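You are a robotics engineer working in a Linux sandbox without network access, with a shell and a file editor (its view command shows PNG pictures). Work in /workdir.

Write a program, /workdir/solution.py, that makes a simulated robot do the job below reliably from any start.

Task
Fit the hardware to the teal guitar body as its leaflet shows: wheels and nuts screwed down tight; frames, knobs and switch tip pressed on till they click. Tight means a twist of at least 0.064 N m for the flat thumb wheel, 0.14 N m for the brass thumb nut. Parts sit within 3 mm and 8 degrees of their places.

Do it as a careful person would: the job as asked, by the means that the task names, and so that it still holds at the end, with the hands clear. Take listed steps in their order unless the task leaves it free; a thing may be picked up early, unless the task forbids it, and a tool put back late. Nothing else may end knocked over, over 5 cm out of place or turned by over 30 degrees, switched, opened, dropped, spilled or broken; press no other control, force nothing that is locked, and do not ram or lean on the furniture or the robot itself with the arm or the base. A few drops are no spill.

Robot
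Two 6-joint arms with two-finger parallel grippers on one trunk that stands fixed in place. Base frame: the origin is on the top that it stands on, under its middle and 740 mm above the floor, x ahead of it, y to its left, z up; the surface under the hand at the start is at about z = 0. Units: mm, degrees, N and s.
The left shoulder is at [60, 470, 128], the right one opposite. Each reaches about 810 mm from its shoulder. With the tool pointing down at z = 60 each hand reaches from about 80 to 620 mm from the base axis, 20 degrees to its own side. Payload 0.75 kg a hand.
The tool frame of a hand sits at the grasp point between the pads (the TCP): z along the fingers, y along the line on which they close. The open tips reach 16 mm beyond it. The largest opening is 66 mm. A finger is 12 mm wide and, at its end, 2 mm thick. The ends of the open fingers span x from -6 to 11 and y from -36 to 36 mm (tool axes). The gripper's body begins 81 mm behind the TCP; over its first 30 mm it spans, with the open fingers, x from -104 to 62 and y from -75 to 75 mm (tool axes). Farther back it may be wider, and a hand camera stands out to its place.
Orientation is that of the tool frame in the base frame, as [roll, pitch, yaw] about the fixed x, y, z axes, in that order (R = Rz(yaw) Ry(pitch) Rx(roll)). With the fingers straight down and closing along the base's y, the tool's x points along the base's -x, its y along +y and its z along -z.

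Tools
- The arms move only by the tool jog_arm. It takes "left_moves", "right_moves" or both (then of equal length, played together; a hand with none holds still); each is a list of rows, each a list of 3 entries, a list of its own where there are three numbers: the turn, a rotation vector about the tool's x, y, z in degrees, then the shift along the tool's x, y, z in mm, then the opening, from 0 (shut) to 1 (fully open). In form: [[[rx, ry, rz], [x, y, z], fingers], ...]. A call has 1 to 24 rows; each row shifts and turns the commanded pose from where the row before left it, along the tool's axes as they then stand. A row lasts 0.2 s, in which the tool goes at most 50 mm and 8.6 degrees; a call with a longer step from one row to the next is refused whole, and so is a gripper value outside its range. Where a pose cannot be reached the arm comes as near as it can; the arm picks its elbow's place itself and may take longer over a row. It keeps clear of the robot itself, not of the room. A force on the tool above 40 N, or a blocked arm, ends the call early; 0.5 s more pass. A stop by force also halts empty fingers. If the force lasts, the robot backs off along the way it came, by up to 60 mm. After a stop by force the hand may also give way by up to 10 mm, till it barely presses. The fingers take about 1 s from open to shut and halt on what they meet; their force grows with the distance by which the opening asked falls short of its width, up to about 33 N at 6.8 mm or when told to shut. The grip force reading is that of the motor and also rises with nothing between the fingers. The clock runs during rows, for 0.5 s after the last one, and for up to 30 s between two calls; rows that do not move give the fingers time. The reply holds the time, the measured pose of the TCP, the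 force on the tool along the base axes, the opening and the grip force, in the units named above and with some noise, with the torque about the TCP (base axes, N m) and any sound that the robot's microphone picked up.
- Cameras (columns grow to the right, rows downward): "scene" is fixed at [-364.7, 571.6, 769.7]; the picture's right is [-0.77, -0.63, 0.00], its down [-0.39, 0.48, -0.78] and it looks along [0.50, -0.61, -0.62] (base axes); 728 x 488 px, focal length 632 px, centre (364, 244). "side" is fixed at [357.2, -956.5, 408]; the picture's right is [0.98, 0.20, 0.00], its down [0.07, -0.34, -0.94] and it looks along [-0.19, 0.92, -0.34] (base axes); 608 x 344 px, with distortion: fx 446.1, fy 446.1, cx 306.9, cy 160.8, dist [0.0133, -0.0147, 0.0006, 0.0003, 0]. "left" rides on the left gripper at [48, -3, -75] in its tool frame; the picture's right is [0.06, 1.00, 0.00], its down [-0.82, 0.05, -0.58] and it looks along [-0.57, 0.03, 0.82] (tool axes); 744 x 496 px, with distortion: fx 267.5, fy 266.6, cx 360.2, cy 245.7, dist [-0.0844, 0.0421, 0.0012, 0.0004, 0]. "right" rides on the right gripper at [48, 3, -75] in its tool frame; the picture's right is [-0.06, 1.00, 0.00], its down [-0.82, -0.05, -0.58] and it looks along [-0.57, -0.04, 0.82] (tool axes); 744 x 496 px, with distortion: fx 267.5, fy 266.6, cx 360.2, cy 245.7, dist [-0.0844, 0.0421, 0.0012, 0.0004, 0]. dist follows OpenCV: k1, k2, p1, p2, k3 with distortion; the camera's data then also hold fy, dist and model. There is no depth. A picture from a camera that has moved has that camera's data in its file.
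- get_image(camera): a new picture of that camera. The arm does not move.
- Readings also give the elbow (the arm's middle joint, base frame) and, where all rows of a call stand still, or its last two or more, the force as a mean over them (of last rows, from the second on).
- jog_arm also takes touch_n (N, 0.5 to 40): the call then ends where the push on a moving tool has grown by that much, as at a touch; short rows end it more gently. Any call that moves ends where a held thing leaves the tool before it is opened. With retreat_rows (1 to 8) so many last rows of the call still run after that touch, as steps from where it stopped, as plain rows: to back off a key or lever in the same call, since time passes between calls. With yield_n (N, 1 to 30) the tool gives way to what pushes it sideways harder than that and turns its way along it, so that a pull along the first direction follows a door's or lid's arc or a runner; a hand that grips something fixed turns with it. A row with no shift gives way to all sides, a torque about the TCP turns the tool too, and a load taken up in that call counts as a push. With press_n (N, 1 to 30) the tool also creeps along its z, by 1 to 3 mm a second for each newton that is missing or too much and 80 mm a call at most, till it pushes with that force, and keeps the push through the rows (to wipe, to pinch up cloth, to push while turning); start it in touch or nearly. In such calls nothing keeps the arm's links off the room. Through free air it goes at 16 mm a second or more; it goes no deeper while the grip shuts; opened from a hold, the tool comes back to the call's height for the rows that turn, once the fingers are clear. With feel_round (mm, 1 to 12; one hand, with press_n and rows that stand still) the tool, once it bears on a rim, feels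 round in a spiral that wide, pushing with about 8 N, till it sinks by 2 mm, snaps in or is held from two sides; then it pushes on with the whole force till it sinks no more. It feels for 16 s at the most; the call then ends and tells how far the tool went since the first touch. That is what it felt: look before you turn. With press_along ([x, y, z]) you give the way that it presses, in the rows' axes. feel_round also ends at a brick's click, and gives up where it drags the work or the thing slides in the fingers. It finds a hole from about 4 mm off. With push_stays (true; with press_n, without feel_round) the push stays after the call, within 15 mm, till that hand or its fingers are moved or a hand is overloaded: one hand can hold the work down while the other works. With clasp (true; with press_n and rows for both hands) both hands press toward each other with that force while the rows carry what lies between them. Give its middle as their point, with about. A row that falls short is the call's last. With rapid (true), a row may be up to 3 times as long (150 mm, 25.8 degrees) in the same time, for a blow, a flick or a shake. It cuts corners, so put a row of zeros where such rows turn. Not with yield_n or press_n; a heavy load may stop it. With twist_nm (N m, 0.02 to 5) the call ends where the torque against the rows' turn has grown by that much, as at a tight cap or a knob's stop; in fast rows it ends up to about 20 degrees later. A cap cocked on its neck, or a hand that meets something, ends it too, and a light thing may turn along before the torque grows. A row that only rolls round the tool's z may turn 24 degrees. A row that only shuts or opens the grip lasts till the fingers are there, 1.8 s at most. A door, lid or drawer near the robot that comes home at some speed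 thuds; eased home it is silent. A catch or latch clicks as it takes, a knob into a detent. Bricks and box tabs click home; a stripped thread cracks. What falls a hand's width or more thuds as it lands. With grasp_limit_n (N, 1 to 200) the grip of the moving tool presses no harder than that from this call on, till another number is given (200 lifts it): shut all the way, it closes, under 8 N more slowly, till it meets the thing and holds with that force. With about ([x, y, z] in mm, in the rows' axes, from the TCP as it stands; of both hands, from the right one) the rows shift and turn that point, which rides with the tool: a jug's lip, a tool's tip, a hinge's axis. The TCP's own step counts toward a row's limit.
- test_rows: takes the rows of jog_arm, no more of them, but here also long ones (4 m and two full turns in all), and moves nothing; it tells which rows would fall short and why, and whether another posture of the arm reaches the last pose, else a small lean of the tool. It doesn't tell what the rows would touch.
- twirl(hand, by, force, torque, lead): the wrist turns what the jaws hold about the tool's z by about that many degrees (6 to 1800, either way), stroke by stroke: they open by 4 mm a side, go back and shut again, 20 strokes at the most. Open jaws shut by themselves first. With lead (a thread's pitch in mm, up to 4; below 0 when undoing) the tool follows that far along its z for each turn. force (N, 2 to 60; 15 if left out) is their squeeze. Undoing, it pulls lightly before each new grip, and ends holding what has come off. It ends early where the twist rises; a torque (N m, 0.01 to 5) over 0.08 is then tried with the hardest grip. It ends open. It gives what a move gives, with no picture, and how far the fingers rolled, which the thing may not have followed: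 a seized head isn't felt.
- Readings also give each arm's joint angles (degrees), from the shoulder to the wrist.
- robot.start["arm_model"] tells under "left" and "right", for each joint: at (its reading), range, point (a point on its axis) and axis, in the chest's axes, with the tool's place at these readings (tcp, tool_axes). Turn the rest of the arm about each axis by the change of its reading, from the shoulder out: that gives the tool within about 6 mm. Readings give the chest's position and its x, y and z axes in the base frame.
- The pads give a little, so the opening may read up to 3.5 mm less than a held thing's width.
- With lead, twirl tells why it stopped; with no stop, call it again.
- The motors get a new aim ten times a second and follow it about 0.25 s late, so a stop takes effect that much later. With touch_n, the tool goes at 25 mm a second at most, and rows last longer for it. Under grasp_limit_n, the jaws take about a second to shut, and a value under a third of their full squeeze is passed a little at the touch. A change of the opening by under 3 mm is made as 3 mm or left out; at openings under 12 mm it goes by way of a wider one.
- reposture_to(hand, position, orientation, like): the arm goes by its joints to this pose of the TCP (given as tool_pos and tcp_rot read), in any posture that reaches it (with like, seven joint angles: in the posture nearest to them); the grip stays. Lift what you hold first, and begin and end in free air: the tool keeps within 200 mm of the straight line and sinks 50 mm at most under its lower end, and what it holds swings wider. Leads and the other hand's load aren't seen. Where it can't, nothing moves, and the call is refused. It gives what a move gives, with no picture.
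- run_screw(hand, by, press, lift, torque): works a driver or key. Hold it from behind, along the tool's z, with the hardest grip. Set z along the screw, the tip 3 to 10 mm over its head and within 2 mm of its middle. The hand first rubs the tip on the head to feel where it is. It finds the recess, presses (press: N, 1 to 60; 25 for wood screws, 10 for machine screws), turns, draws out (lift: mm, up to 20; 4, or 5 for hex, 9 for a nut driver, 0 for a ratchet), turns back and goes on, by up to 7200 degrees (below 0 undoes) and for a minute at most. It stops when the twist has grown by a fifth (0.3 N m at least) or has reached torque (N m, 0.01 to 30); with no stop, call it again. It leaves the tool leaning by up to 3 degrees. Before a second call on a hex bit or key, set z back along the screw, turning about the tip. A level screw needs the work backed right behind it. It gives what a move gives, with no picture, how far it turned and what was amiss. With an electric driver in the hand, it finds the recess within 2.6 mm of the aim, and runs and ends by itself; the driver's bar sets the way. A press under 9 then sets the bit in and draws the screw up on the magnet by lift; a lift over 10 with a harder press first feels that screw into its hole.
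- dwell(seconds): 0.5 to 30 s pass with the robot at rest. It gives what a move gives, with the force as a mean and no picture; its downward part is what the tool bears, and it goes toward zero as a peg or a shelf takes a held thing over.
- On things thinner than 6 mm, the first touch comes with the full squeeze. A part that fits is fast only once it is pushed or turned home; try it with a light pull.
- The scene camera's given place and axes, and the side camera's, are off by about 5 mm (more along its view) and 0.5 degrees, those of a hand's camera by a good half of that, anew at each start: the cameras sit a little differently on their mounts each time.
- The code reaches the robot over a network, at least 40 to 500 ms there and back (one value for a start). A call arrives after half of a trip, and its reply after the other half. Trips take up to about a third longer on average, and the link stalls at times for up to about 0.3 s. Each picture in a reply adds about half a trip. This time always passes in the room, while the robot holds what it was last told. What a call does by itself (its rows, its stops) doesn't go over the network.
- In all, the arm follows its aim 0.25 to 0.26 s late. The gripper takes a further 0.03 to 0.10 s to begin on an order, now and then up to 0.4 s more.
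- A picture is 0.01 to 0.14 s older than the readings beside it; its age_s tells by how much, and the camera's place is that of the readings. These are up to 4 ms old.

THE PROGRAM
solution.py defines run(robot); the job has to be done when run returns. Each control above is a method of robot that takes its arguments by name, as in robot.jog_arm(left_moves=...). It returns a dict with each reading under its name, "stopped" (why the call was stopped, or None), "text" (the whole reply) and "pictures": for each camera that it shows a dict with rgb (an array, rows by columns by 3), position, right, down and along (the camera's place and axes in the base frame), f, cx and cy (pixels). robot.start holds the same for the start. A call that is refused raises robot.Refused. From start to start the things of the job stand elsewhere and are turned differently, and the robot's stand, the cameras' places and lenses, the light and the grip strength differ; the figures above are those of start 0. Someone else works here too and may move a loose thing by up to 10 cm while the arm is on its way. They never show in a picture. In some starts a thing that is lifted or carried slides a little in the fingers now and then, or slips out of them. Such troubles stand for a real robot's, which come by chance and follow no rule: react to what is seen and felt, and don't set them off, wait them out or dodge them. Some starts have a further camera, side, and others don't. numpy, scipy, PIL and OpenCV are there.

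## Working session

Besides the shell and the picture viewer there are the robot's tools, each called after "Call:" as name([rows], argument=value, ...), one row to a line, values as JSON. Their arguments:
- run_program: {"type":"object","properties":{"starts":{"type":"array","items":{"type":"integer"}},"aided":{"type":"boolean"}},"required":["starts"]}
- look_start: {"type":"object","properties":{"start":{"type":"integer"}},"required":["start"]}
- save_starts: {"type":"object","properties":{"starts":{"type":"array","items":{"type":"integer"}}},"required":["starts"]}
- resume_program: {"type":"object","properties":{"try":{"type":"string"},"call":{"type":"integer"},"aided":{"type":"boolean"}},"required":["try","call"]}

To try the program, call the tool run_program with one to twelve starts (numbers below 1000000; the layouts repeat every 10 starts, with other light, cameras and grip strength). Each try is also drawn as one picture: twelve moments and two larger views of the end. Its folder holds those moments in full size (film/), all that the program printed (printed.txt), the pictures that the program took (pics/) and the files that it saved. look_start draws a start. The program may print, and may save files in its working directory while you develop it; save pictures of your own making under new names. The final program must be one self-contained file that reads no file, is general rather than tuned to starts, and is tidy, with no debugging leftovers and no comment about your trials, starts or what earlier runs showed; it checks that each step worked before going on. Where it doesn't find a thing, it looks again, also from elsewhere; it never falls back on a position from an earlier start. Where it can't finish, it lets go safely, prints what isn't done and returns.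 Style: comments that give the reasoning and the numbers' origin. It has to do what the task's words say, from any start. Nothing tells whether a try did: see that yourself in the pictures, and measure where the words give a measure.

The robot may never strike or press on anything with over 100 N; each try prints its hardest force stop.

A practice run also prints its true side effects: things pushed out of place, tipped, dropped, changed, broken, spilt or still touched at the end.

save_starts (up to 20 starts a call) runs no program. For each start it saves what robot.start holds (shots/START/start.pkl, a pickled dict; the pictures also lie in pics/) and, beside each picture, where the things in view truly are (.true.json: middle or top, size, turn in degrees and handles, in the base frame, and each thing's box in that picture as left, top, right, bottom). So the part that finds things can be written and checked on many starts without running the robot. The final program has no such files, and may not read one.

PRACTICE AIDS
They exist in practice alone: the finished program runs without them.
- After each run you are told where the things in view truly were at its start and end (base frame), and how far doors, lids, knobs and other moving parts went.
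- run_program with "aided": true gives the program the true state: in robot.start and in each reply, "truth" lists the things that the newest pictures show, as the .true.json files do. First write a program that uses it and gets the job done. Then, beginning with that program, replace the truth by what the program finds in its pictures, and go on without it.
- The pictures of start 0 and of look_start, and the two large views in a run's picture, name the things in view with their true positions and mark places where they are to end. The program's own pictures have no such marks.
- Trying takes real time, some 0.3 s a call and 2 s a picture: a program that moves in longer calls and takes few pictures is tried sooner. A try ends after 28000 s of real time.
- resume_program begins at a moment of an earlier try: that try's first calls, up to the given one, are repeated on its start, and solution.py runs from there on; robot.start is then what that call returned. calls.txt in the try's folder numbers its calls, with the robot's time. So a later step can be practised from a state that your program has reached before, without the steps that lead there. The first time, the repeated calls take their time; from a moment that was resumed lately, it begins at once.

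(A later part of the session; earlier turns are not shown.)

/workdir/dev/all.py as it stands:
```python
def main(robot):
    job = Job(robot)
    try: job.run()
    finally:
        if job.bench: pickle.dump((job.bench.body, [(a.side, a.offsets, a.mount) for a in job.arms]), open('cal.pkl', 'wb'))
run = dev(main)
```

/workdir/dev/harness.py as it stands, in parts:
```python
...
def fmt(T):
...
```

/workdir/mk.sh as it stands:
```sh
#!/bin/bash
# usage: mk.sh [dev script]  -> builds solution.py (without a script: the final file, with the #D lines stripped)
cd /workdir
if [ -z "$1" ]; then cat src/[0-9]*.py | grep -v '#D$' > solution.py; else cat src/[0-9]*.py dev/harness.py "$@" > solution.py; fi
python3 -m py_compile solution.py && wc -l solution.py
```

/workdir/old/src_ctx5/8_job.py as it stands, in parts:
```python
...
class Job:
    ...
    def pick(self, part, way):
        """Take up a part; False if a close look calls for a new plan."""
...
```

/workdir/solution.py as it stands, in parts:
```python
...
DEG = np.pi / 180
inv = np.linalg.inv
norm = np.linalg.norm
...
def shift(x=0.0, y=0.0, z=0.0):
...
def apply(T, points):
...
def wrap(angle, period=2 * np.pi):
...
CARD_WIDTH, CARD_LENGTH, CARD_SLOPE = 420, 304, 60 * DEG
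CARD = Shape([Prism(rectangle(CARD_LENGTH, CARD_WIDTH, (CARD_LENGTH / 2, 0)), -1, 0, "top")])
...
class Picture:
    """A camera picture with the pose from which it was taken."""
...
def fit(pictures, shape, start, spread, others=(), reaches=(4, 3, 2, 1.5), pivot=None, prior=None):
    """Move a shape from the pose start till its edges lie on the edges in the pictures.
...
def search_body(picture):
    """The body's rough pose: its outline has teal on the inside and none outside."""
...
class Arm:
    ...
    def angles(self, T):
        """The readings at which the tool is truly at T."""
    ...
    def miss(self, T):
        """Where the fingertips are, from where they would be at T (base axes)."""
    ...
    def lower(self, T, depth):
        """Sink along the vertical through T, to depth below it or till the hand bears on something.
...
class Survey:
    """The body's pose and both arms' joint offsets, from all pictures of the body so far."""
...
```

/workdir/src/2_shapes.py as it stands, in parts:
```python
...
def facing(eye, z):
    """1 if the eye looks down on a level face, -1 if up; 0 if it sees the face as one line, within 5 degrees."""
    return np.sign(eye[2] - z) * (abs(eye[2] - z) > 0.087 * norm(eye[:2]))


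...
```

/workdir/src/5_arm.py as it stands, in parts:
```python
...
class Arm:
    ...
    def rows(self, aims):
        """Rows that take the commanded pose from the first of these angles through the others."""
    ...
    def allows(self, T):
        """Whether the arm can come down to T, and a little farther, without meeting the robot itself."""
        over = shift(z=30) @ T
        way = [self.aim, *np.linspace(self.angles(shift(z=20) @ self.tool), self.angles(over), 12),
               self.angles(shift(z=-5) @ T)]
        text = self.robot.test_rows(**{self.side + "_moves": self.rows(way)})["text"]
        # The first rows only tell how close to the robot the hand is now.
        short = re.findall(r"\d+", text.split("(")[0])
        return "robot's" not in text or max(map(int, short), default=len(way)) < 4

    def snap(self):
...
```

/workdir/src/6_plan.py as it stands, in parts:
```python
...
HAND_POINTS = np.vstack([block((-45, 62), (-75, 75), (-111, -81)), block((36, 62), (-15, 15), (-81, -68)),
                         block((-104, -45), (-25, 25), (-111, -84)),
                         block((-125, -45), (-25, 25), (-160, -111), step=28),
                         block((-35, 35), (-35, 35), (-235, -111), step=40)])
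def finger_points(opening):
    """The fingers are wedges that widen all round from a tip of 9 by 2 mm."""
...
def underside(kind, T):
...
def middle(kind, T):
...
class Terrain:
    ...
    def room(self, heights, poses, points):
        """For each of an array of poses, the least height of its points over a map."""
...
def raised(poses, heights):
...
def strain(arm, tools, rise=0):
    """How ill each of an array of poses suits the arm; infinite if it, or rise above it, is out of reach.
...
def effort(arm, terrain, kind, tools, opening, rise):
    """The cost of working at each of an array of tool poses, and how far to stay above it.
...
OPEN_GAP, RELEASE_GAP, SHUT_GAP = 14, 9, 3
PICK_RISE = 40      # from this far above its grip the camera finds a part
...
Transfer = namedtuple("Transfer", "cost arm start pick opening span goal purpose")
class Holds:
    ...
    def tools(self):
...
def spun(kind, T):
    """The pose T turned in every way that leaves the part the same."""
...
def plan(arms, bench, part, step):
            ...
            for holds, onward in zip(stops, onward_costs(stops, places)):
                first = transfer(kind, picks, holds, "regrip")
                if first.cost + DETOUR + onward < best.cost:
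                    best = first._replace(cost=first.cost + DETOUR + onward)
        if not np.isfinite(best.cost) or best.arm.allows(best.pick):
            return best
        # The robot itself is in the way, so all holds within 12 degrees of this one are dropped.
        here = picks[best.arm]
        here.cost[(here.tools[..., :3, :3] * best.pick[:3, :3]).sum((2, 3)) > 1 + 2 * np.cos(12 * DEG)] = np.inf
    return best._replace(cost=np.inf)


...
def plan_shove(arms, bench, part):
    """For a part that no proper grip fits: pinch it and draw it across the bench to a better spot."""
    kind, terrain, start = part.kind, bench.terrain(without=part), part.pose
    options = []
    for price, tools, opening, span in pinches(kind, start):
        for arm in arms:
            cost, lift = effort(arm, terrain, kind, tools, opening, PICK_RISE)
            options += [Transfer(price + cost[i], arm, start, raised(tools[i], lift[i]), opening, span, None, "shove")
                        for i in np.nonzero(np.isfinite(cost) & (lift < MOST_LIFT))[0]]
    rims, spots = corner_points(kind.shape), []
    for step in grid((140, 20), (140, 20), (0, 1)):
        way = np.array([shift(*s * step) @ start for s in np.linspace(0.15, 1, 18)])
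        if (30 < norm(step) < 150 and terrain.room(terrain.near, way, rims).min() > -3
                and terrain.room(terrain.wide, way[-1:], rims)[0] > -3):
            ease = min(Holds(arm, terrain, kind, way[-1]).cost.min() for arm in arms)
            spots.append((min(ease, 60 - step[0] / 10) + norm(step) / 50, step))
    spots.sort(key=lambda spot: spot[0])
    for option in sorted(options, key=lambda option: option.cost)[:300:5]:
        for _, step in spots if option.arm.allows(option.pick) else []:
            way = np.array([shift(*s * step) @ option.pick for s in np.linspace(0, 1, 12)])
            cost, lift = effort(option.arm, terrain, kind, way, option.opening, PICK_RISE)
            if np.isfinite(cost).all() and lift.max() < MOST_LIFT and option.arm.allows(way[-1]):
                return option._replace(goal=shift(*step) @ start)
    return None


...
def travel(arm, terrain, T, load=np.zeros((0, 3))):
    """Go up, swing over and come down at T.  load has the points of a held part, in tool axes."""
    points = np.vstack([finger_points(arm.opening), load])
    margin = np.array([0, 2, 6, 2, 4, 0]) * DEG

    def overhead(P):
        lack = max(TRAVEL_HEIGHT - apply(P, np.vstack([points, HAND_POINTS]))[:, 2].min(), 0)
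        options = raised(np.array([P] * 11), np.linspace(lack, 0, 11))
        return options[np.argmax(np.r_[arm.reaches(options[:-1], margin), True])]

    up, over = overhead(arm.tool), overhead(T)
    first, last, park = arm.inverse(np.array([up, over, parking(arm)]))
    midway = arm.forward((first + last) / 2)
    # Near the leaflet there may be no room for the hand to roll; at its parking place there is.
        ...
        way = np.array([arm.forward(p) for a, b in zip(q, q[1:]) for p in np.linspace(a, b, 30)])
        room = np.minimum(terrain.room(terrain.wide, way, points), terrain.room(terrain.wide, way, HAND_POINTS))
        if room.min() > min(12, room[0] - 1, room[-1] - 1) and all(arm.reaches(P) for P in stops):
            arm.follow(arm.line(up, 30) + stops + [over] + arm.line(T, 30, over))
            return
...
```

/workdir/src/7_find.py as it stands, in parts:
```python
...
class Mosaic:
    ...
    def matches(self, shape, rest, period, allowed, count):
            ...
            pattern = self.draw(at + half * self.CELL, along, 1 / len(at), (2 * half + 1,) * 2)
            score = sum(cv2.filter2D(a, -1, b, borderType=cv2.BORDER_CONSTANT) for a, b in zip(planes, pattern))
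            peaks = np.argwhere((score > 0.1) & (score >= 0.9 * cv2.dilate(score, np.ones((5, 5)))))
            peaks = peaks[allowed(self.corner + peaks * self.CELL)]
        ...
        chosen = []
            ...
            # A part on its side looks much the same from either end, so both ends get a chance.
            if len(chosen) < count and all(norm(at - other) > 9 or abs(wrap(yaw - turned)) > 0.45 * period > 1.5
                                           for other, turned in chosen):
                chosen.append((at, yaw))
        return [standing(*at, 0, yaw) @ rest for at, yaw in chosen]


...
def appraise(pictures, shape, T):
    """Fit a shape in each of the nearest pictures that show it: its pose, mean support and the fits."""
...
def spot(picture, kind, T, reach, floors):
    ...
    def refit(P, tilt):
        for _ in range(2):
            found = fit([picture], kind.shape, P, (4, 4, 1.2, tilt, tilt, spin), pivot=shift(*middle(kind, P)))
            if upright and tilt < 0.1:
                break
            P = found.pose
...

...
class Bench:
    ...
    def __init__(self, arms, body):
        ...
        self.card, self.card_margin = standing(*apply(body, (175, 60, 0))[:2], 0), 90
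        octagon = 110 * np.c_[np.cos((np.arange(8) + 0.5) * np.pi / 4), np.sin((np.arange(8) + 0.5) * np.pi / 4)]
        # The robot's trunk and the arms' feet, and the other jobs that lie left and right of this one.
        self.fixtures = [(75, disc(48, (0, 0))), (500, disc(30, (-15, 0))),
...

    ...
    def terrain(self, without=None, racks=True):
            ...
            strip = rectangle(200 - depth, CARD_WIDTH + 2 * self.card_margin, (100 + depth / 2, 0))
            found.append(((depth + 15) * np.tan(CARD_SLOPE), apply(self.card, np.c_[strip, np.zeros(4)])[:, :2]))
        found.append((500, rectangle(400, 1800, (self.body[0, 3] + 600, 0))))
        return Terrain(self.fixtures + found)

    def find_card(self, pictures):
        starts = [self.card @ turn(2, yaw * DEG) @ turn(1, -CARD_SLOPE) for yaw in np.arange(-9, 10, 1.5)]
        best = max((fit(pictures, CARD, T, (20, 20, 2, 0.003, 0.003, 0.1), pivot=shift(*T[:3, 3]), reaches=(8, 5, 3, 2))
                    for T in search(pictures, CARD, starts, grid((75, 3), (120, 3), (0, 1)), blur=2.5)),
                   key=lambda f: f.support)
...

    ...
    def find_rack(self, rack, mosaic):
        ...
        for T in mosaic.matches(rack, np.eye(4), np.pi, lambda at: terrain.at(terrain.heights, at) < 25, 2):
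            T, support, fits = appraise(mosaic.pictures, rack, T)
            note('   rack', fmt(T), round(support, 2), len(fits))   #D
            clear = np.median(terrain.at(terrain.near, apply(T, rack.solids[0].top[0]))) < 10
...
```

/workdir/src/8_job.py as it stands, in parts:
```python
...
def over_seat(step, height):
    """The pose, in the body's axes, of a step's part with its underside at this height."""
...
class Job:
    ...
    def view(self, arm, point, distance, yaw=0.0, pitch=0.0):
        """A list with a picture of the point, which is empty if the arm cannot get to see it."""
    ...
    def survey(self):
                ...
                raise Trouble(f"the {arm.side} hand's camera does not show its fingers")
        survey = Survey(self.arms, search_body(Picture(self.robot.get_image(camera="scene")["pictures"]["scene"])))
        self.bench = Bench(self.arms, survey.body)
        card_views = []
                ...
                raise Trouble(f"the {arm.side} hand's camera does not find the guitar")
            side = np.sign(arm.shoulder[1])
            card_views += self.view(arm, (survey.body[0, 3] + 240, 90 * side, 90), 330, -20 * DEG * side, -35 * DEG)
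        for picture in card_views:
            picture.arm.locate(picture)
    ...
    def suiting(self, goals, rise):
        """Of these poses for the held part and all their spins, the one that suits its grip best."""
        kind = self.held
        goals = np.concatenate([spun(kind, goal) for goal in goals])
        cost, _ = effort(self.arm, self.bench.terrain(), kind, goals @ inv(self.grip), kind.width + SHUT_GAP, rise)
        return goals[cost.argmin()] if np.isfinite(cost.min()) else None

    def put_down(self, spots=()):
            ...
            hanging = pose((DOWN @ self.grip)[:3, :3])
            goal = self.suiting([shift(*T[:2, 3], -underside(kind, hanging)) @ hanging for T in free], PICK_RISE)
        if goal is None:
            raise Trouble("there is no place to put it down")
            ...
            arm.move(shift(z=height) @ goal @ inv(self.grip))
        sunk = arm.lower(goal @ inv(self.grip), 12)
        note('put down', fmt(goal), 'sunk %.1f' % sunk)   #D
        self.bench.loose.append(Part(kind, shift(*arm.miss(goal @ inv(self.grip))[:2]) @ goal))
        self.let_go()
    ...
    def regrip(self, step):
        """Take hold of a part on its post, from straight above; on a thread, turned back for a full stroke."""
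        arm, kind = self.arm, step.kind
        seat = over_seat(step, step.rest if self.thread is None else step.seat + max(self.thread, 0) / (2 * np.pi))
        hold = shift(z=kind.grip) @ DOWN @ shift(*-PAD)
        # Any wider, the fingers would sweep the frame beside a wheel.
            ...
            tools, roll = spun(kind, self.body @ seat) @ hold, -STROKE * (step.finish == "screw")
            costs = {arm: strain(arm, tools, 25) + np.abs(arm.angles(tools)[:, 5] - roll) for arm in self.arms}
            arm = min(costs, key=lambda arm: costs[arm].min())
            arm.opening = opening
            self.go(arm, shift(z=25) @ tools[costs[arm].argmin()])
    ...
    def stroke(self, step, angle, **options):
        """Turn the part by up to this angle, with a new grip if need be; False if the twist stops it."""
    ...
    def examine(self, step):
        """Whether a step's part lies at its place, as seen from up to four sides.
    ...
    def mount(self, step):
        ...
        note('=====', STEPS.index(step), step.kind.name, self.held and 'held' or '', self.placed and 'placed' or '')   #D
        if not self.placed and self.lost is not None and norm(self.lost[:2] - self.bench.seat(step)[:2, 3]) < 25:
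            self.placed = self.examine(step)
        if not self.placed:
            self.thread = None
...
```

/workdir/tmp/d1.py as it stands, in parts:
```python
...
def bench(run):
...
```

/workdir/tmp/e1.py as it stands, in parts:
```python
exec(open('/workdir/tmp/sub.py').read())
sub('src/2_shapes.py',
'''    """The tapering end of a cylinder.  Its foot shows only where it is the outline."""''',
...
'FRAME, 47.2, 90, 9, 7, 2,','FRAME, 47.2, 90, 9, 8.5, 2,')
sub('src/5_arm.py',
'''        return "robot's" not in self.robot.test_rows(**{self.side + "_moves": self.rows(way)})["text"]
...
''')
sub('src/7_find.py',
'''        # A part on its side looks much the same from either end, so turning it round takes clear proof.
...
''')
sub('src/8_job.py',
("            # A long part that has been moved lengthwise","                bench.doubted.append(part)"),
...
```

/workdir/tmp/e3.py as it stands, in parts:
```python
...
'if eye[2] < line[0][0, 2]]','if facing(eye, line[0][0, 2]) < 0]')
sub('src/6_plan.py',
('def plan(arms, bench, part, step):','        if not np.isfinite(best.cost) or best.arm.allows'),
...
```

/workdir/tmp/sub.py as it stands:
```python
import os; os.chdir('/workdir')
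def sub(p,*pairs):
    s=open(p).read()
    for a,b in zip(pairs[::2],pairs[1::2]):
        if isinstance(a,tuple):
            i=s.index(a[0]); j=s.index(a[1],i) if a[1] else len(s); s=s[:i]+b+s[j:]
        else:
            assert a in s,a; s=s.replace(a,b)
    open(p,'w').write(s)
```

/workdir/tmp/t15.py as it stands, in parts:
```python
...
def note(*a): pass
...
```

```bash
cd /workdir; cp -r src old/src_ctx11; python3 - <<'E'
exec(open('tmp/sub.py').read())
sub('src/2_shapes.py','''    """1 if the eye looks down on a level face, -1 if up; 0 if it sees the face as one line, within 5 degrees."""''',
'''    """1 if the eye looks down on a level face, -1 if up; 0 if it sees it edge on, within 5 degrees."""''')
sub('src/6_plan.py',
'''        here.cost[(here.tools[..., :3, :3] * best.pick[:3, :3]).sum((2, 3)) > 1 + 2 * np.cos(12 * DEG)] = np.inf
''','''        traces = (here.tools[..., :3, :3] * best.pick[:3, :3]).sum((2, 3))
        here.cost[traces > 1 + 2 * np.cos(12 * DEG)] = np.inf
''',
'''            options += [Transfer(price + cost[i], arm, start, raised(tools[i], lift[i]), opening, span, None, "shove")
                        for i in''','''            picks = raised(tools, lift)
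            options += [Transfer(price + cost[i], arm, start, picks[i], opening, span, None, "shove")
                        for i in''',
'''        room = np.minimum(terrain.room(terrain.wide, way, points), terrain.room(terrain.wide, way, HAND_POINTS))
''','''        room = terrain.room(terrain.wide, way, points)
''',
'''    points = np.vstack([finger_points(arm.opening), load])
''','''    points = np.vstack([HAND_POINTS, finger_points(arm.opening), load])
''',
'''apply(P, np.vstack([points, HAND_POINTS]))[:, 2].min()''','''apply(P, points)[:, 2].min()''')
sub('src/7_find.py',
'''            score = sum(cv2.filter2D(a, -1, b, borderType=cv2.BORDER_CONSTANT) for a, b in zip(planes, pattern))
''','''            score = sum(cv2.filter2D(plane, -1, kernel, borderType=cv2.BORDER_CONSTANT)
                        for plane, kernel in zip(planes, pattern))
''',
'''            if len(chosen) < count and all(norm(at - other) > 9 or abs(wrap(yaw - turned)) > 0.45 * period > 1.5
                                           for other, turned in chosen):
                chosen.append((at, yaw))
''','''            if all(norm(at - other) > 9 or abs(wrap(yaw - turned)) > 0.45 * period > 1.5
                   for other, turned in chosen):
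                chosen.append((at, yaw))
            if len(chosen) == count:
                break
''',
'''            found = fit([picture], kind.shape, P, (4, 4, 1.2, tilt, tilt, spin), pivot=shift(*middle(kind, P)))
''','''            found = fit([picture], kind.shape, P, (4, 4, 1.2, tilt, tilt, spin),
                        pivot=shift(*middle(kind, P)))
''',
'''        octagon = 110 * np.c_[np.cos((np.arange(8) + 0.5) * np.pi / 4), np.sin((np.arange(8) + 0.5) * np.pi / 4)]
''','''        angles = (np.arange(8) + 0.5) * np.pi / 4
        octagon = 110 * np.c_[np.cos(angles), np.sin(angles)]
''',
'''            found.append(((depth + 15) * np.tan(CARD_SLOPE), apply(self.card, np.c_[strip, np.zeros(4)])[:, :2]))
''','''            outline = apply(self.card, np.c_[strip, np.zeros(4)])[:, :2]
            found.append(((depth + 15) * np.tan(CARD_SLOPE), outline))
''',
'''        best = max((fit(pictures, CARD, T, (20, 20, 2, 0.003, 0.003, 0.1), pivot=shift(*T[:3, 3]), reaches=(8, 5, 3, 2))
''','''        best = max((fit(pictures, CARD, T, (20, 20, 2, 0.003, 0.003, 0.1), (), (8, 5, 3, 2), shift(*T[:3, 3]))
''',
'''            T, support, fits = appraise(mosaic.pictures, rack, T)
            note('   rack', fmt(T), round(support, 2), len(fits))   #D''','''            T, support, _ = appraise(mosaic.pictures, rack, T)
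            note('   rack', fmt(T), round(support, 2), len(_))   #D''')
sub('src/8_job.py',
'''        survey = Survey(self.arms, search_body(Picture(self.robot.get_image(camera="scene")["pictures"]["scene"])))
''','''        scene = Picture(self.robot.get_image(camera="scene")["pictures"]["scene"])
        survey = Survey(self.arms, search_body(scene))
''',
'''            side = np.sign(arm.shoulder[1])
            card_views += self.view(arm, (survey.body[0, 3] + 240, 90 * side, 90), 330, -20 * DEG * side, -35 * DEG)
''','''            side, behind = np.sign(arm.shoulder[1]), survey.body[0, 3] + 240
            card_views += self.view(arm, (behind, 90 * side, 90), 330, -20 * DEG * side, -35 * DEG)
''',
'''        kind = self.held
        goals = np.concatenate([spun(kind, goal) for goal in goals])
        cost, _ = effort(self.arm, self.bench.terrain(), kind, goals @ inv(self.grip), kind.width + SHUT_GAP, rise)
''','''        kind, terrain = self.held, self.bench.terrain()
        goals = np.concatenate([spun(kind, goal) for goal in goals])
        cost, _ = effort(self.arm, terrain, kind, goals @ inv(self.grip), kind.width + SHUT_GAP, rise)
''',
'''            goal = self.suiting([shift(*T[:2, 3], -underside(kind, hanging)) @ hanging for T in free], PICK_RISE)
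''','''            hanging = shift(z=-underside(kind, hanging)) @ hanging
            goal = self.suiting([shift(*T[:2, 3]) @ hanging for T in free], PICK_RISE)
''',
'''        sunk = arm.lower(goal @ inv(self.grip), 12)
        note('put down', fmt(goal), 'sunk %.1f' % sunk)   #D
''','''        arm.lower(goal @ inv(self.grip), 12)
        note('put down', fmt(goal), 'sunk %.1f' % -arm.miss(goal @ inv(self.grip))[2])   #D
''',
'''"""Take hold of a part on its post, from straight above; on a thread, turned back for a full stroke."""''',
'''"""Take hold of a part on its post from straight above; on a thread, turned back for a stroke."""''',
'''        seat = over_seat(step, step.rest if self.thread is None else step.seat + max(self.thread, 0) / (2 * np.pi))
''','''        height = step.rest if self.thread is None else step.seat + max(self.thread, 0) / (2 * np.pi)
        seat = over_seat(step, height)
''',
'''            costs = {arm: strain(arm, tools, 25) + np.abs(arm.angles(tools)[:, 5] - roll) for arm in self.arms}
''','''            costs = {arm: strain(arm, tools, 25) + np.abs(arm.angles(tools)[:, 5] - roll)
                     for arm in self.arms}
''',
'''        if not self.placed and self.lost is not None and norm(self.lost[:2] - self.bench.seat(step)[:2, 3]) < 25:
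            self.placed = self.examine(step)
''','''        if not self.placed and self.lost is not None:
            # A part that left the hand right over its place may have fallen into it.
            self.placed = norm(self.lost[:2] - self.bench.seat(step)[:2, 3]) < 25 and self.examine(step)
''')
E
./mk.sh; awk 'length>110 {print FILENAME":"FNR": "length": "$0}' solution.py; python3 tmp/t16.py 1 2>&1 | tail -5 | cut -c1-300
```

```text
2312 solution.py
start15/0: shove bridge 2 >9 >12 [r 21.1 15 to 160,-0,90] >12 [l 15.7 15 to 400,240,90] >12 [l 11.2 50 to 270,300,0] [l 0.3 0]
start6/0: >3 shove bridge 6 >9 >12 [r 16.3 0 to 519,-365,90] >12 [r 13.1 35 to 150,240,0] [l 0.3 0] >14
start17/0: shove black pickup 9 >9 >12 [r 19.7 0 to 515,-411,90] >12 [r 16.5 50 to 330,-420,0] >12 [r 5.6 15 to 150,60,0] [l 1.3 15]
start8/0: shove black pickup 2 >12 [r 28.6 45 to 510,-430,90] >12 [r 17.0 50 to 450,-360,0] >12 [r 6.0 20 to 150,0,0] [l 1.4 15] >16
start19/0: shove silver pickup 3 shove switch tip 4 [r 4.3 15 to 156,-327,90] >12 [r 18.3 35 to 510,-420,0] >12 [r 5.4 15 to 150,0,0] [l 1.2 10]
```

```bash
cd /workdir; python3 - <<'E'
exec(open('tmp/sub.py').read())
sub('src/5_arm.py',
'''        text = self.robot.test_rows(**{self.side + "_moves": self.rows(way)})["text"]
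''','''        try:
            text = self.robot.test_rows(**{self.side + "_moves": self.rows(way)})["text"]
        except self.robot.Refused:
            return False
''')
E
./mk.sh dev/all.py
```

```text
2435 solution.py
```

Call:
run_program(starts=[100,101,102,103,104,105,107,108], aided=true)

```text
start 100: the program ran to its end; ended at 1800 s after 1138 calls; force stops 0; side effects: none; picture: runs/028_start100/film.png
truly, at the start (base frame, mm): silver pickup middle [85.0, 195.0, 17.0], turned 68.0 degrees; black pickup middle [299.0, 231.0, 17.0], turned -29.0 degrees; silver bridge middle [535.0, -346.0, 7.0], turned 93.0 degrees; black tailpiece middle [77.0, -309.0, 6.0], turned -106.0 degrees; black switch ring middle [432.0, 236.0, 16.0], turned -91.0 degrees; white pickguard middle [432.0, 341.0, 16.0], turned -91.0 degrees; cream pickup frame middle [195.0, 278.0, 5.0], turned -61.0 degrees; cream pickup frame middle [315.0, 328.0, 5.0], turned -68.0 degrees; flat thumb wheel middle [363.0, -298.0, 15.0], turned -94.0 degrees; brass thumb nut middle [266.0, -422.0, 6.0], turned -98.0 degrees; flat thumb wheel middle [418.0, -302.0, 15.0], turned -94.0 degrees; brass thumb nut middle [332.0, -426.0, 12.0], turned 137.0 degrees; gold guitar knob middle [191.0, -454.0, 8.0], turned -104.0 degrees; gold guitar knob middle [245.0, -258.0, 8.0], turned -179.0 degrees; black guitar knob middle [138.0, -103.0, 8.0], turned 57.0 degrees; black guitar knob middle [520.0, -270.0, 8.0], turned 73.0 degrees
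truly, at the end (base frame, mm): silver pickup middle [339.0, 25.0, 41.0], turned -91.0 degrees; black pickup middle [337.0, -60.0, 41.0], turned -90.0 degrees; silver bridge middle [337.0, -105.0, 59.0], turned 89.0 degrees; black tailpiece middle [336.0, -155.0, 51.0], turned -91.0 degrees; black switch ring middle [430.0, 95.0, 44.0], turned -47.0 degrees; white pickguard middle [264.0, 41.0, 51.0], turned -91.0 degrees; cream pickup frame middle [337.0, -60.0, 47.0], turned 91.0 degrees; cream pickup frame middle [339.0, 26.0, 47.0], turned -91.0 degrees; flat thumb wheel middle [374.0, -106.0, 49.0], turned -69.0 degrees; brass thumb nut middle [377.0, -154.0, 63.0], turned -87.0 degrees; flat thumb wheel middle [300.0, -105.0, 49.0], turned -63.0 degrees; brass thumb nut middle [295.0, -153.0, 63.0], turned 163.0 degrees; gold guitar knob middle [227.0, -94.0, 52.0], turned 12.0 degrees; gold guitar knob middle [248.0, -49.0, 52.0], turned 105.0 degrees; black guitar knob middle [253.0, -189.0, 52.0], turned 131.0 degrees; black guitar knob middle [229.0, -143.0, 52.0], turned 147.0 degrees

start 101: the program ran to its end; ended at 2033 s after 1246 calls; force stops 0; side effects: none; picture: runs/028_start101/film.png
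truly, at the start (base frame, mm): silver pickup middle [317.0, 229.0, 17.0], turned -28.0 degrees; black pickup middle [203.0, 268.0, 17.0], turned -9.0 degrees; silver bridge middle [135.0, -20.0, 7.0], turned 168.0 degrees; black tailpiece middle [255.0, -274.0, 6.0], turned -74.0 degrees; black switch ring middle [450.0, 240.0, 16.0], turned -90.0 degrees; white pickguard middle [448.0, 345.0, 16.0], turned -90.0 degrees; cream pickup frame middle [558.0, 315.0, 5.0], turned 170.0 degrees; cream pickup frame middle [293.0, 336.0, 5.0], turned -142.0 degrees; flat thumb wheel middle [355.0, -311.0, 15.0], turned -92.0 degrees; brass thumb nut middle [544.0, -246.0, 6.0], turned -36.0 degrees; flat thumb wheel middle [410.0, -313.0, 15.0], turned -92.0 degrees; brass thumb nut middle [72.0, -254.0, 6.0], turned 99.0 degrees; gold guitar knob middle [604.0, -350.0, 8.0], turned -155.0 degrees; gold guitar knob middle [47.0, -192.0, 8.0], turned -124.0 degrees; black guitar knob middle [133.0, -267.0, 8.0], turned -155.0 degrees; black guitar knob middle [521.0, -364.0, 8.0], turned -93.0 degrees
truly, at the end (base frame, mm): silver pickup middle [339.0, 27.0, 41.0], turned 89.0 degrees; black pickup middle [338.0, -59.0, 41.0], turned -89.0 degrees; silver bridge middle [337.0, -106.0, 59.0], turned -91.0 degrees; black tailpiece middle [337.0, -154.0, 51.0], turned -91.0 degrees; black switch ring middle [430.0, 96.0, 44.0], turned -44.0 degrees; white pickguard middle [264.0, 42.0, 51.0], turned -92.0 degrees; cream pickup frame middle [338.0, -59.0, 47.0], turned -89.0 degrees; cream pickup frame middle [339.0, 27.0, 47.0], turned -91.0 degrees; flat thumb wheel middle [300.0, -105.0, 49.0], turned -55.0 degrees; brass thumb nut middle [378.0, -154.0, 63.0],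 turned 84.0 degrees; flat thumb wheel middle [374.0, -106.0, 49.0], turned -70.0 degrees; brass thumb nut middle [296.0, -153.0, 63.0], turned 6.0 degrees; gold guitar knob middle [248.0, -48.0, 52.0], turned 25.0 degrees; gold guitar knob middle [228.0, -94.0, 52.0], turned -4.0 degrees; black guitar knob middle [253.0, -188.0, 52.0], turned -155.0 degrees; black guitar knob middle [230.0, -143.0, 52.0], turned -48.0 degrees

start 102: the program ran to its end; ended at 1437 s after 1020 calls; force stops 0; side effects: none; picture: runs/028_start102/film.png
truly, at the start (base frame, mm): silver pickup middle [120.0, 267.0, 17.0], turned -97.0 degrees; black pickup middle [390.0, 264.0, 17.0], turned 2.0 degrees; silver bridge middle [71.0, -316.0, 7.0], turned -71.0 degrees; black tailpiece middle [250.0, -329.0, 6.0], turned -86.0 degrees; black switch ring middle [496.0, 251.0, 16.0], turned -88.0 degrees; white pickguard middle [490.0, 356.0, 16.0], turned -88.0 degrees; cream pickup frame middle [109.0, -3.0, 5.0], turned -113.0 degrees; cream pickup frame middle [276.0, 237.0, 5.0], turned -67.0 degrees; flat thumb wheel middle [365.0, -305.0, 15.0], turned -90.0 degrees; brass thumb nut middle [328.0, -373.0, 6.0], turned 16.0 degrees; flat thumb wheel middle [420.0, -305.0, 15.0], turned -90.0 degrees; brass thumb nut middle [180.0, -263.0, 6.0], turned -74.0 degrees; gold guitar knob middle [520.0, -454.0, 8.0], turned 127.0 degrees; gold guitar knob middle [136.0, -186.0, 8.0], turned -154.0 degrees; black guitar knob middle [545.0, -349.0, 8.0], turned 35.0 degrees; black guitar knob middle [183.0, -383.0, 8.0], turned 148.0 degrees
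truly, at the end (base frame, mm): silver pickup middle [340.0, 28.0, 41.0], turned -90.0 degrees; black pickup middle [339.0, -59.0, 41.0], turned -90.0 degrees; silver bridge middle [340.0, -105.0, 59.0], turned -90.0 degrees; black tailpiece middle [339.0, -153.0, 51.0], turned -90.0 degrees; black switch ring middle [429.0, 98.0, 44.0], turned -42.0 degrees; white pickguard middle [264.0, 42.0, 51.0], turned -91.0 degrees; cream pickup frame middle [339.0, -58.0, 47.0], turned -90.0 degrees; cream pickup frame middle [340.0, 28.0, 47.0], turned -91.0 degrees; flat thumb wheel middle [376.0, -105.0, 49.0], turned -67.0 degrees; brass thumb nut middle [380.0, -153.0, 63.0], turned 31.0 degrees; flat thumb wheel middle [302.0, -104.0, 49.0], turned -50.0 degrees; brass thumb nut middle [298.0, -152.0, 63.0], turned -93.0 degrees; gold guitar knob middle [249.0, -48.0, 52.0], turned -174.0 degrees; gold guitar knob middle [229.0, -94.0, 52.0], turned -79.0 degrees; black guitar knob middle [232.0, -143.0, 52.0], turned 79.0 degrees; black guitar knob middle [256.0, -188.0, 52.0], turned -167.0 degrees

start 103: the program ran to its end; ended at 1800 s after 1205 calls; force stops 0; side effects: none; picture: runs/028_start103/film.png
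truly, at the start (base frame, mm): silver pickup middle [136.0, 221.0, 17.0], turned -84.0 degrees; black pickup middle [259.0, 302.0, 17.0], turned -7.0 degrees; silver bridge middle [537.0, -322.0, 7.0], turned -69.0 degrees; black tailpiece middle [242.0, -353.0, 6.0], turned -96.0 degrees; black switch ring middle [435.0, 235.0, 16.0], turned -93.0 degrees; white pickguard middle [438.0, 340.0, 16.0], turned -93.0 degrees; cream pickup frame middle [345.0, 242.0, 5.0], turned -91.0 degrees; cream pickup frame middle [566.0, 279.0, 5.0], turned 84.0 degrees; flat thumb wheel middle [365.0, -305.0, 15.0], turned -90.0 degrees; brass thumb nut middle [283.0, -399.0, 6.0], turned 103.0 degrees; flat thumb wheel middle [420.0, -305.0, 15.0], turned -90.0 degrees; brass thumb nut middle [231.0, -453.0, 6.0], turned 74.0 degrees; gold guitar knob middle [133.0, -142.0, 8.0], turned 61.0 degrees; gold guitar knob middle [291.0, -302.0, 8.0], turned -88.0 degrees; black guitar knob middle [9.0, -281.0, 8.0], turned -73.0 degrees; black guitar knob middle [36.0, -175.0, 8.0], turned -143.0 degrees
truly, at the end (base frame, mm): silver pickup middle [339.0, 26.0, 41.0], turned -91.0 degrees; black pickup middle [336.0, -61.0, 41.0], turned -90.0 degrees; silver bridge middle [336.0, -107.0, 59.0], turned -92.0 degrees; black tailpiece middle [335.0, -155.0, 51.0], turned -92.0 degrees; black switch ring middle [430.0, 94.0, 44.0], turned -50.0 degrees; white pickguard middle [263.0, 41.0, 51.0], turned -92.0 degrees; cream pickup frame middle [337.0, -61.0, 47.0], turned 91.0 degrees; cream pickup frame middle [339.0, 25.0, 47.0], turned 89.0 degrees; flat thumb wheel middle [373.0, -107.0, 49.0], turned -69.0 degrees; brass thumb nut middle [294.0, -154.0, 63.0], turned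 115.0 degrees; flat thumb wheel middle [299.0, -106.0, 49.0], turned -61.0 degrees; brass thumb nut middle [376.0, -155.0, 63.0], turned 97.0 degrees; gold guitar knob middle [226.0, -94.0, 52.0], turned 148.0 degrees; gold guitar knob middle [247.0, -49.0, 52.0], turned -30.0 degrees; black guitar knob middle [251.0, -189.0, 52.0], turned -41.0 degrees; black guitar knob middle [228.0, -143.0, 52.0], turned -63.0 degrees

start 104: the program ran to its end; ended at 1343 s after 1010 calls; force stops 0; side effects: none; picture: runs/028_start104/film.png
truly, at the start (base frame, mm): silver pickup middle [112.0, 203.0, 17.0], turned 78.0 degrees; black pickup middle [263.0, 373.0, 17.0], turned -59.0 degrees; silver bridge middle [294.0, -290.0, 7.0], turned -63.0 degrees; black tailpiece middle [551.0, -361.0, 6.0], turned 5.0 degrees; black switch ring middle [479.0, 267.0, 16.0], turned -116.0 degrees; white pickguard middle [524.0, 362.0, 16.0], turned -116.0 degrees; cream pickup frame middle [354.0, 309.0, 5.0], turned 6.0 degrees; cream pickup frame middle [218.0, 280.0, 5.0], turned 65.0 degrees; flat thumb wheel middle [381.0, -333.0, 15.0], turned -91.0 degrees; brass thumb nut middle [206.0, -387.0, 6.0], turned 111.0 degrees; flat thumb wheel middle [436.0, -333.0, 15.0], turned -91.0 degrees; brass thumb nut middle [437.0, -433.0, 12.0], turned 139.0 degrees; gold guitar knob middle [118.0, -204.0, 8.0], turned 89.0 degrees; gold guitar knob middle [45.0, -307.0, 8.0], turned 28.0 degrees; black guitar knob middle [311.0, -416.0, 8.0], turned 12.0 degrees; black guitar knob middle [152.0, -317.0, 8.0], turned 23.0 degrees
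truly, at the end (base frame, mm): silver pickup middle [338.0, 26.0, 41.0], turned -91.0 degrees; black pickup middle [336.0, -61.0, 41.0], turned 90.0 degrees; silver bridge middle [335.0, -108.0, 59.0], turned -91.0 degrees; black tailpiece middle [334.0, -156.0, 51.0], turned 89.0 degrees; black switch ring middle [429.0, 94.0, 44.0], turned 138.0 degrees; white pickguard middle [263.0, 41.0, 51.0], turned -92.0 degrees; cream pickup frame middle [337.0, -61.0, 47.0], turned -89.0 degrees; cream pickup frame middle [338.0, 25.0, 47.0], turned 89.0 degrees; flat thumb wheel middle [373.0, -108.0, 49.0], turned -71.0 degrees; brass thumb nut middle [376.0, -156.0, 63.0], turned 90.0 degrees; flat thumb wheel middle [299.0, -106.0, 49.0], turned -54.0 degrees; brass thumb nut middle [294.0, -154.0, 63.0], turned 140.0 degrees; gold guitar knob middle [247.0, -49.0, 52.0], turned 164.0 degrees; gold guitar knob middle [226.0, -95.0, 52.0], turned 87.0 degrees; black guitar knob middle [228.0, -144.0, 52.0], turned 71.0 degrees; black guitar knob middle [251.0, -189.0, 52.0], turned 66.0 degrees

start 105: the program ran to its end; ended at 1579 s after 1135 calls; force stops 0; side effects: none; picture: runs/028_start105/film.png
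truly, at the start (base frame, mm): silver pickup middle [330.0, 239.0, 17.0], turned -125.0 degrees; black pickup middle [316.0, 393.0, 17.0], turned -52.0 degrees; silver bridge middle [131.0, -138.0, 7.0], turned 157.0 degrees; black tailpiece middle [515.0, -398.0, 6.0], turned 144.0 degrees; black switch ring middle [438.0, 228.0, 16.0], turned -88.0 degrees; white pickguard middle [433.0, 333.0, 16.0], turned -88.0 degrees; cream pickup frame middle [585.0, 360.0, 5.0], turned -134.0 degrees; cream pickup frame middle [147.0, 273.0, 5.0], turned 6.0 degrees; flat thumb wheel middle [365.0, -305.0, 15.0], turned -90.0 degrees; brass thumb nut middle [333.0, -441.0, 10.0], turned 66.0 degrees; flat thumb wheel middle [420.0, -305.0, 15.0], turned -90.0 degrees; brass thumb nut middle [523.0, -179.0, 6.0], turned -91.0 degrees; gold guitar knob middle [221.0, -373.0, 8.0], turned 99.0 degrees; gold guitar knob middle [154.0, -292.0, 8.0], turned 107.0 degrees; black guitar knob middle [213.0, -268.0, 8.0], turned -172.0 degrees; black guitar knob middle [261.0, -317.0, 8.0], turned 140.0 degrees
truly, at the end (base frame, mm): silver pickup middle [337.0, 25.0, 41.0], turned -92.0 degrees; black pickup middle [336.0, -61.0, 41.0], turned 90.0 degrees; silver bridge middle [337.0, -107.0, 59.0], turned 89.0 degrees; black tailpiece middle [335.0, -156.0, 51.0], turned 89.0 degrees; black switch ring middle [430.0, 93.0, 44.0], turned -44.0 degrees; white pickguard middle [263.0, 41.0, 51.0], turned -92.0 degrees; cream pickup frame middle [337.0, -61.0, 47.0], turned -90.0 degrees; cream pickup frame middle [338.0, 25.0, 47.0], turned 88.0 degrees; flat thumb wheel middle [373.0, -107.0, 49.0], turned -69.0 degrees; brass thumb nut middle [294.0, -154.0, 63.0], turned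 95.0 degrees; flat thumb wheel middle [299.0, -106.0, 49.0], turned -54.0 degrees; brass thumb nut middle [376.0, -155.0, 63.0], turned 53.0 degrees; gold guitar knob middle [226.0, -95.0, 52.0], turned 175.0 degrees; gold guitar knob middle [247.0, -49.0, 52.0], turned 105.0 degrees; black guitar knob middle [228.0, -144.0, 52.0], turned -159.0 degrees; black guitar knob middle [252.0, -190.0, 52.0], turned -177.0 degrees

start 107: the program ran to its end; ended at 818 s after 835 calls; force stops 0; side effects: none; picture: runs/028_start107/film.png
truly, at the start (base frame, mm): silver pickup middle [244.0, 285.0, 17.0], turned -107.0 degrees; black pickup middle [29.0, 142.0, 17.0], turned -146.0 degrees; silver bridge middle [254.0, -284.0, 7.0], turned -100.0 degrees; black tailpiece middle [256.0, -332.0, 6.0], turned -89.0 degrees; black switch ring middle [453.0, 262.0, 16.0], turned -96.0 degrees; white pickguard middle [463.0, 366.0, 16.0], turned -96.0 degrees; cream pickup frame middle [352.0, 229.0, 5.0], turned -86.0 degrees; cream pickup frame middle [336.0, 323.0, 5.0], turned -174.0 degrees; flat thumb wheel middle [377.0, -333.0, 15.0], turned -80.0 degrees; brass thumb nut middle [72.0, -223.0, 6.0], turned 127.0 degrees; flat thumb wheel middle [432.0, -324.0, 15.0], turned -80.0 degrees; brass thumb nut middle [423.0, -446.0, 12.0], turned -120.0 degrees; gold guitar knob middle [546.0, -351.0, 8.0], turned -14.0 degrees; gold guitar knob middle [268.0, -444.0, 8.0], turned -33.0 degrees; black guitar knob middle [151.0, -120.0, 8.0], turned 11.0 degrees; black guitar knob middle [189.0, -380.0, 8.0], turned -100.0 degrees
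truly, at the end (base frame, mm): silver pickup middle [340.0, 28.0, 41.0], turned -90.0 degrees; black pickup middle [135.0, 265.0, 19.0], turned -105.0 degrees; silver bridge middle [254.0, -284.0, 7.0], turned -100.0 degrees; black tailpiece middle [256.0, -332.0, 6.0], turned -89.0 degrees; black switch ring middle [453.0, 262.0, 16.0], turned -96.0 degrees; white pickguard middle [463.0, 366.0, 16.0], turned -96.0 degrees; cream pickup frame middle [352.0, 229.0, 5.0], turned -86.0 degrees; cream pickup frame middle [336.0, 323.0, 5.0], turned -174.0 degrees; flat thumb wheel middle [377.0, -333.0, 15.0], turned -80.0 degrees; brass thumb nut middle [72.0, -223.0, 6.0], turned 127.0 degrees; flat thumb wheel middle [432.0, -324.0, 15.0], turned -80.0 degrees; brass thumb nut middle [423.0, -446.0, 12.0], turned -120.0 degrees; gold guitar knob middle [546.0, -351.0, 8.0], turned -14.0 degrees; gold guitar knob middle [268.0, -444.0, 8.0], turned -33.0 degrees; black guitar knob middle [151.0, -120.0, 8.0], turned 11.0 degrees; black guitar knob middle [189.0, -380.0, 8.0], turned -100.0 degrees
Stopped at the black pickup: it is nowhere to be seen.
Not fitted: black pickup, pickup frame, pickup frame, thumb wheel, thumb wheel, tailpiece, bridge, thumb nut, thumb nut, switch ring, pickguard, switch tip, black knob, black knob, gold knob, gold knob

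start 108: the program ran to its end; ended at 1511 s after 1050 calls; force stops 0; side effects: none; picture: runs/028_start108/film.png
truly, at the start (base frame, mm): silver pickup middle [96.0, 89.0, 17.0], turned -127.0 degrees; black pickup middle [95.0, 297.0, 17.0], turned -166.0 degrees; silver bridge middle [249.0, -443.0, 7.0], turned 172.0 degrees; black tailpiece middle [247.0, -293.0, 6.0], turned 143.0 degrees; black switch ring middle [516.0, 269.0, 16.0], turned -63.0 degrees; white pickguard middle [467.0, 361.0, 16.0], turned -63.0 degrees; cream pickup frame middle [262.0, 274.0, 5.0], turned -91.0 degrees; cream pickup frame middle [375.0, 327.0, 5.0], turned 6.0 degrees; flat thumb wheel middle [332.0, -317.0, 15.0], turned -87.0 degrees; brass thumb nut middle [519.0, -317.0, 6.0], turned 167.0 degrees; flat thumb wheel middle [387.0, -314.0, 15.0], turned -87.0 degrees; brass thumb nut middle [384.0, -447.0, 12.0], turned -165.0 degrees; gold guitar knob middle [27.0, -160.0, 8.0], turned 134.0 degrees; gold guitar knob middle [124.0, -153.0, 8.0], turned -51.0 degrees; black guitar knob middle [172.0, -267.0, 8.0], turned -52.0 degrees; black guitar knob middle [63.0, -291.0, 8.0], turned 115.0 degrees
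truly, at the end (base frame, mm): silver pickup middle [338.0, 26.0, 41.0], turned 89.0 degrees; black pickup middle [337.0, -60.0, 41.0], turned 90.0 degrees; silver bridge middle [335.0, -107.0, 59.0], turned 89.0 degrees; black tailpiece middle [334.0, -155.0, 51.0], turned 89.0 degrees; black switch ring middle [430.0, 94.0, 44.0], turned 129.0 degrees; white pickguard middle [263.0, 42.0, 51.0], turned -91.0 degrees; cream pickup frame middle [339.0, 26.0, 47.0], turned -91.0 degrees; cream pickup frame middle [337.0, -60.0, 47.0], turned -89.0 degrees; flat thumb wheel middle [299.0, -106.0, 49.0], turned -56.0 degrees; brass thumb nut middle [294.0, -154.0, 63.0], turned -159.0 degrees; flat thumb wheel middle [373.0, -107.0, 49.0], turned -68.0 degrees; brass thumb nut middle [376.0, -155.0, 63.0], turned -154.0 degrees; gold guitar knob middle [226.0, -94.0, 52.0], turned -93.0 degrees; gold guitar knob middle [247.0, -49.0, 52.0], turned 66.0 degrees; black guitar knob middle [228.0, -143.0, 52.0], turned -10.0 degrees; black guitar knob middle [251.0, -189.0, 52.0], turned 172.0 degrees
```

```bash
cd /workdir; tmp/s.sh 028; awk '/===== 1 /{p=1} p' runs/028_start107/notes.txt | grep -v "rack\|cand" | head -70 | cut -c1-210
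```

```text
028_start100: |0 @144!the held thing left the tool!ss |1f |2 |3 |4 |5 |6Vs |7f |8 |9 |10f |11 |12PPPf |13 |14 |15 |16f real 1124 cpu 103
028_start101: |0 |1 |2 |3 |4 |5 |6s |7Vs @509!the held thing left the tool!s |8P |9P |10 |11 |12PPP @1069!it did not go onto its place!f |13 |14 |15 |16Pf real 1262 cpu 130
028_start102: |0 |1 |2 |3P |4 |5 |6 |7 |8 |9 |10f |11 |12PPP |13 |14 |15 |16 real 984 cpu 95
028_start103: |0 |1 |2 |3 |4 |5 |6 |7 |8 |9 |10f |11 |12s @845!it is not between the finger!sVssPPP |13P |14P |15 |16 real 1124 cpu 115
028_start104: |0 |1 |2 |3f |4 |5 |6 |7s |8 |9 |10f |11 |12PPf |13 |14 |15 |16 real 960 cpu 91
028_start105: |0 |1 |2 |3 @262!it did not go onto its place! |4 |5 |6 |7Vs |8P |9P |10f |11 |12PPP |13 |14 |15 |16 real 1058 cpu 115
028_start107: |0 |1 @174!the hand met something on it!s @204!the hand met something on it!s @234!the hand met something on it!sVssss @480!it is nowhere to be seen!ss @657!it is nowhere to be seen!ss @834!it is nowhere to be seen! real 608 cpu 139
028_start108: |0 |1Vs |2 |3s |4 |5 |6 |7 |8 |9 |10 |11 |12PPf |13 |14 |15 |16P real 1005 cpu 97
[162] ===== 1 black pickup  
[164] plan black pickup left 9.2 (29.6 140.0 -0.4|0.2 -0.4 34.3) tool (37.2 137.0 36.0|0.0 -55.0 159.3) shove (129.6 240.0 -0.4|0.2 -0.4 34.3)
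[167] spot (0.76 2.71 1.29|-0.28 0.38 -0.02) z 0.8 0.82 292 T[29.0, 142.0] yaw -146.0 tilt 0 z [0.0, 34.0]
[170] spot (-0.31 -0.10 0.16|0.12 0.16 0.01) z 1.0 0.79 293 T[29.0, 142.0] yaw -146.0 tilt 0 z [0.0, 34.0]
[174] TROUBLE the hand met something on its way down
[176] ===== 1 black pickup  
[192] seek black pickup ['(28.8 139.8 -0.1|-0.3 -0.1 34.5)'] T[340.0, 28.0] yaw -90.0 tilt 0 z [24.0, 58.0] T[29.0, 142.0] yaw -146.0 tilt 0 z [0.0, 34.0]
[194] plan black pickup left 9.2 (28.8 139.8 -0.1|-0.3 -0.1 34.5) tool (36.5 137.0 36.4|0.0 -55.0 159.5) shove (128.8 239.8 -0.1|-0.3 -0.1 34.5)
[197] spot (1.12 2.47 0.99|0.15 0.21 -0.14) z 0.8 0.85 284 T[29.0, 142.0] yaw -146.0 tilt 0 z [0.0, 34.0]
[200] spot (-0.24 -0.17 0.00|0.20 -0.00 0.07) z 0.9 0.81 292 T[29.0, 142.0] yaw -146.0 tilt 0 z [0.0, 34.0]
[204] TROUBLE the hand met something on its way down
[206] ===== 1 black pickup  
[222] seek black pickup ['(28.4 140.0 -0.1|-0.3 -0.3 34.5)'] T[340.0, 28.0] yaw -90.0 tilt 0 z [24.0, 58.0] T[29.0, 142.0] yaw -146.0 tilt 0 z [0.0, 34.0]
[224] plan black pickup left 9.2 (28.4 140.0 -0.1|-0.3 -0.3 34.5) tool (36.1 137.1 36.4|0.0 -55.0 159.5) shove (128.4 240.0 -0.1|-0.3 -0.3 34.5)
[227] spot (1.18 2.45 0.91|0.06 0.25 -0.09) z 0.7 0.85 289 T[29.0, 142.0] yaw -146.0 tilt 0 z [0.0, 34.0]
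[230] spot (-0.36 -0.23 0.15|0.25 0.14 -0.12) z 0.9 0.78 294 T[29.0, 142.0] yaw -146.0 tilt 0 z [0.0, 34.0]
[234] TROUBLE the hand met something on its way down
[236] ===== 1 black pickup  
[252] seek black pickup ['(28.2 139.3 0.1|-0.3 -0.3 34.8)'] T[340.0, 28.0] yaw -90.0 tilt 0 z [24.0, 58.0] T[29.0, 142.0] yaw -146.0 tilt 0 z [0.0, 34.0]
[254] plan black pickup left 9.2 (28.2 139.3 0.1|-0.3 -0.3 34.8) tool (35.9 136.5 36.5|0.0 -55.0 159.8) shove (128.2 239.3 0.1|-0.3 -0.3 34.8)
[257] spot (0.94 2.55 0.65|0.08 0.25 -0.12) z 0.6 0.84 285 T[29.0, 142.0] yaw -146.0 tilt 0 z [0.0, 34.0]
[260] spot (0.05 -0.10 0.23|0.22 0.16 0.06) z 0.9 0.77 292 T[29.0, 142.0] yaw -146.0 tilt 0 z [0.0, 34.0]
[267] at grip [-5.88 -3.98  1.6 ]
[268] shut 33.4 [  4.95   3.69 -15.51]
[269] shoved [6.16 5.05 0.17] [-1.  -1.5 14.1] 33.4
[288] seek black pickup [] T[340.0, 28.0] yaw -90.0 tilt 0 z [24.0, 58.0] T[135.0, 265.0] yaw -105.0 tilt 90 z [0.0, 38.0]
[303] seek black pickup [] T[340.0, 28.0] yaw -90.0 tilt 0 z [24.0, 58.0] T[135.0, 265.0] yaw -105.0 tilt 90 z [0.0, 38.0]
[400] seek black pickup [] T[340.0, 28.0] yaw -90.0 tilt 0 z [24.0, 58.0] T[135.0, 265.0] yaw -105.0 tilt 90 z [0.0, 38.0]
[480] seek black pickup [] T[340.0, 28.0] yaw -90.0 tilt 0 z [24.0, 58.0] T[135.0, 265.0] yaw -105.0 tilt 90 z [0.0, 38.0]
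[480] TROUBLE it is nowhere to be seen
[482] ===== 1 black pickup  
[577] seek black pickup [] T[340.0, 28.0] yaw -90.0 tilt 0 z [24.0, 58.0] T[135.0, 265.0] yaw -105.0 tilt 90 z [0.0, 38.0]
[657] seek black pickup [] T[340.0, 28.0] yaw -90.0 tilt 0 z [24.0, 58.0] T[135.0, 265.0] yaw -105.0 tilt 90 z [0.0, 38.0]
[657] TROUBLE it is nowhere to be seen
[659] ===== 1 black pickup  
[663]   < test_rows right hand would fall short: row 9 (row 9: the arm is stretched; short by 7.0 mm and 2.0 degrees; another posture of the arm reaches the last pose)
[754] seek black pickup [] T[340.0, 28.0] yaw -90.0 tilt 0 z [24.0, 58.0] T[135.0, 265.0] yaw -105.0 tilt 90 z [0.0, 38.0]
[834] seek black pickup [] T[340.0, 28.0] yaw -90.0 tilt 0 z [24.0, 58.0] T[135.0, 265.0] yaw -105.0 tilt 90 z [0.0, 38.0]
[834] TROUBLE it is nowhere to be seen
[835] real 608 cpu 139
```

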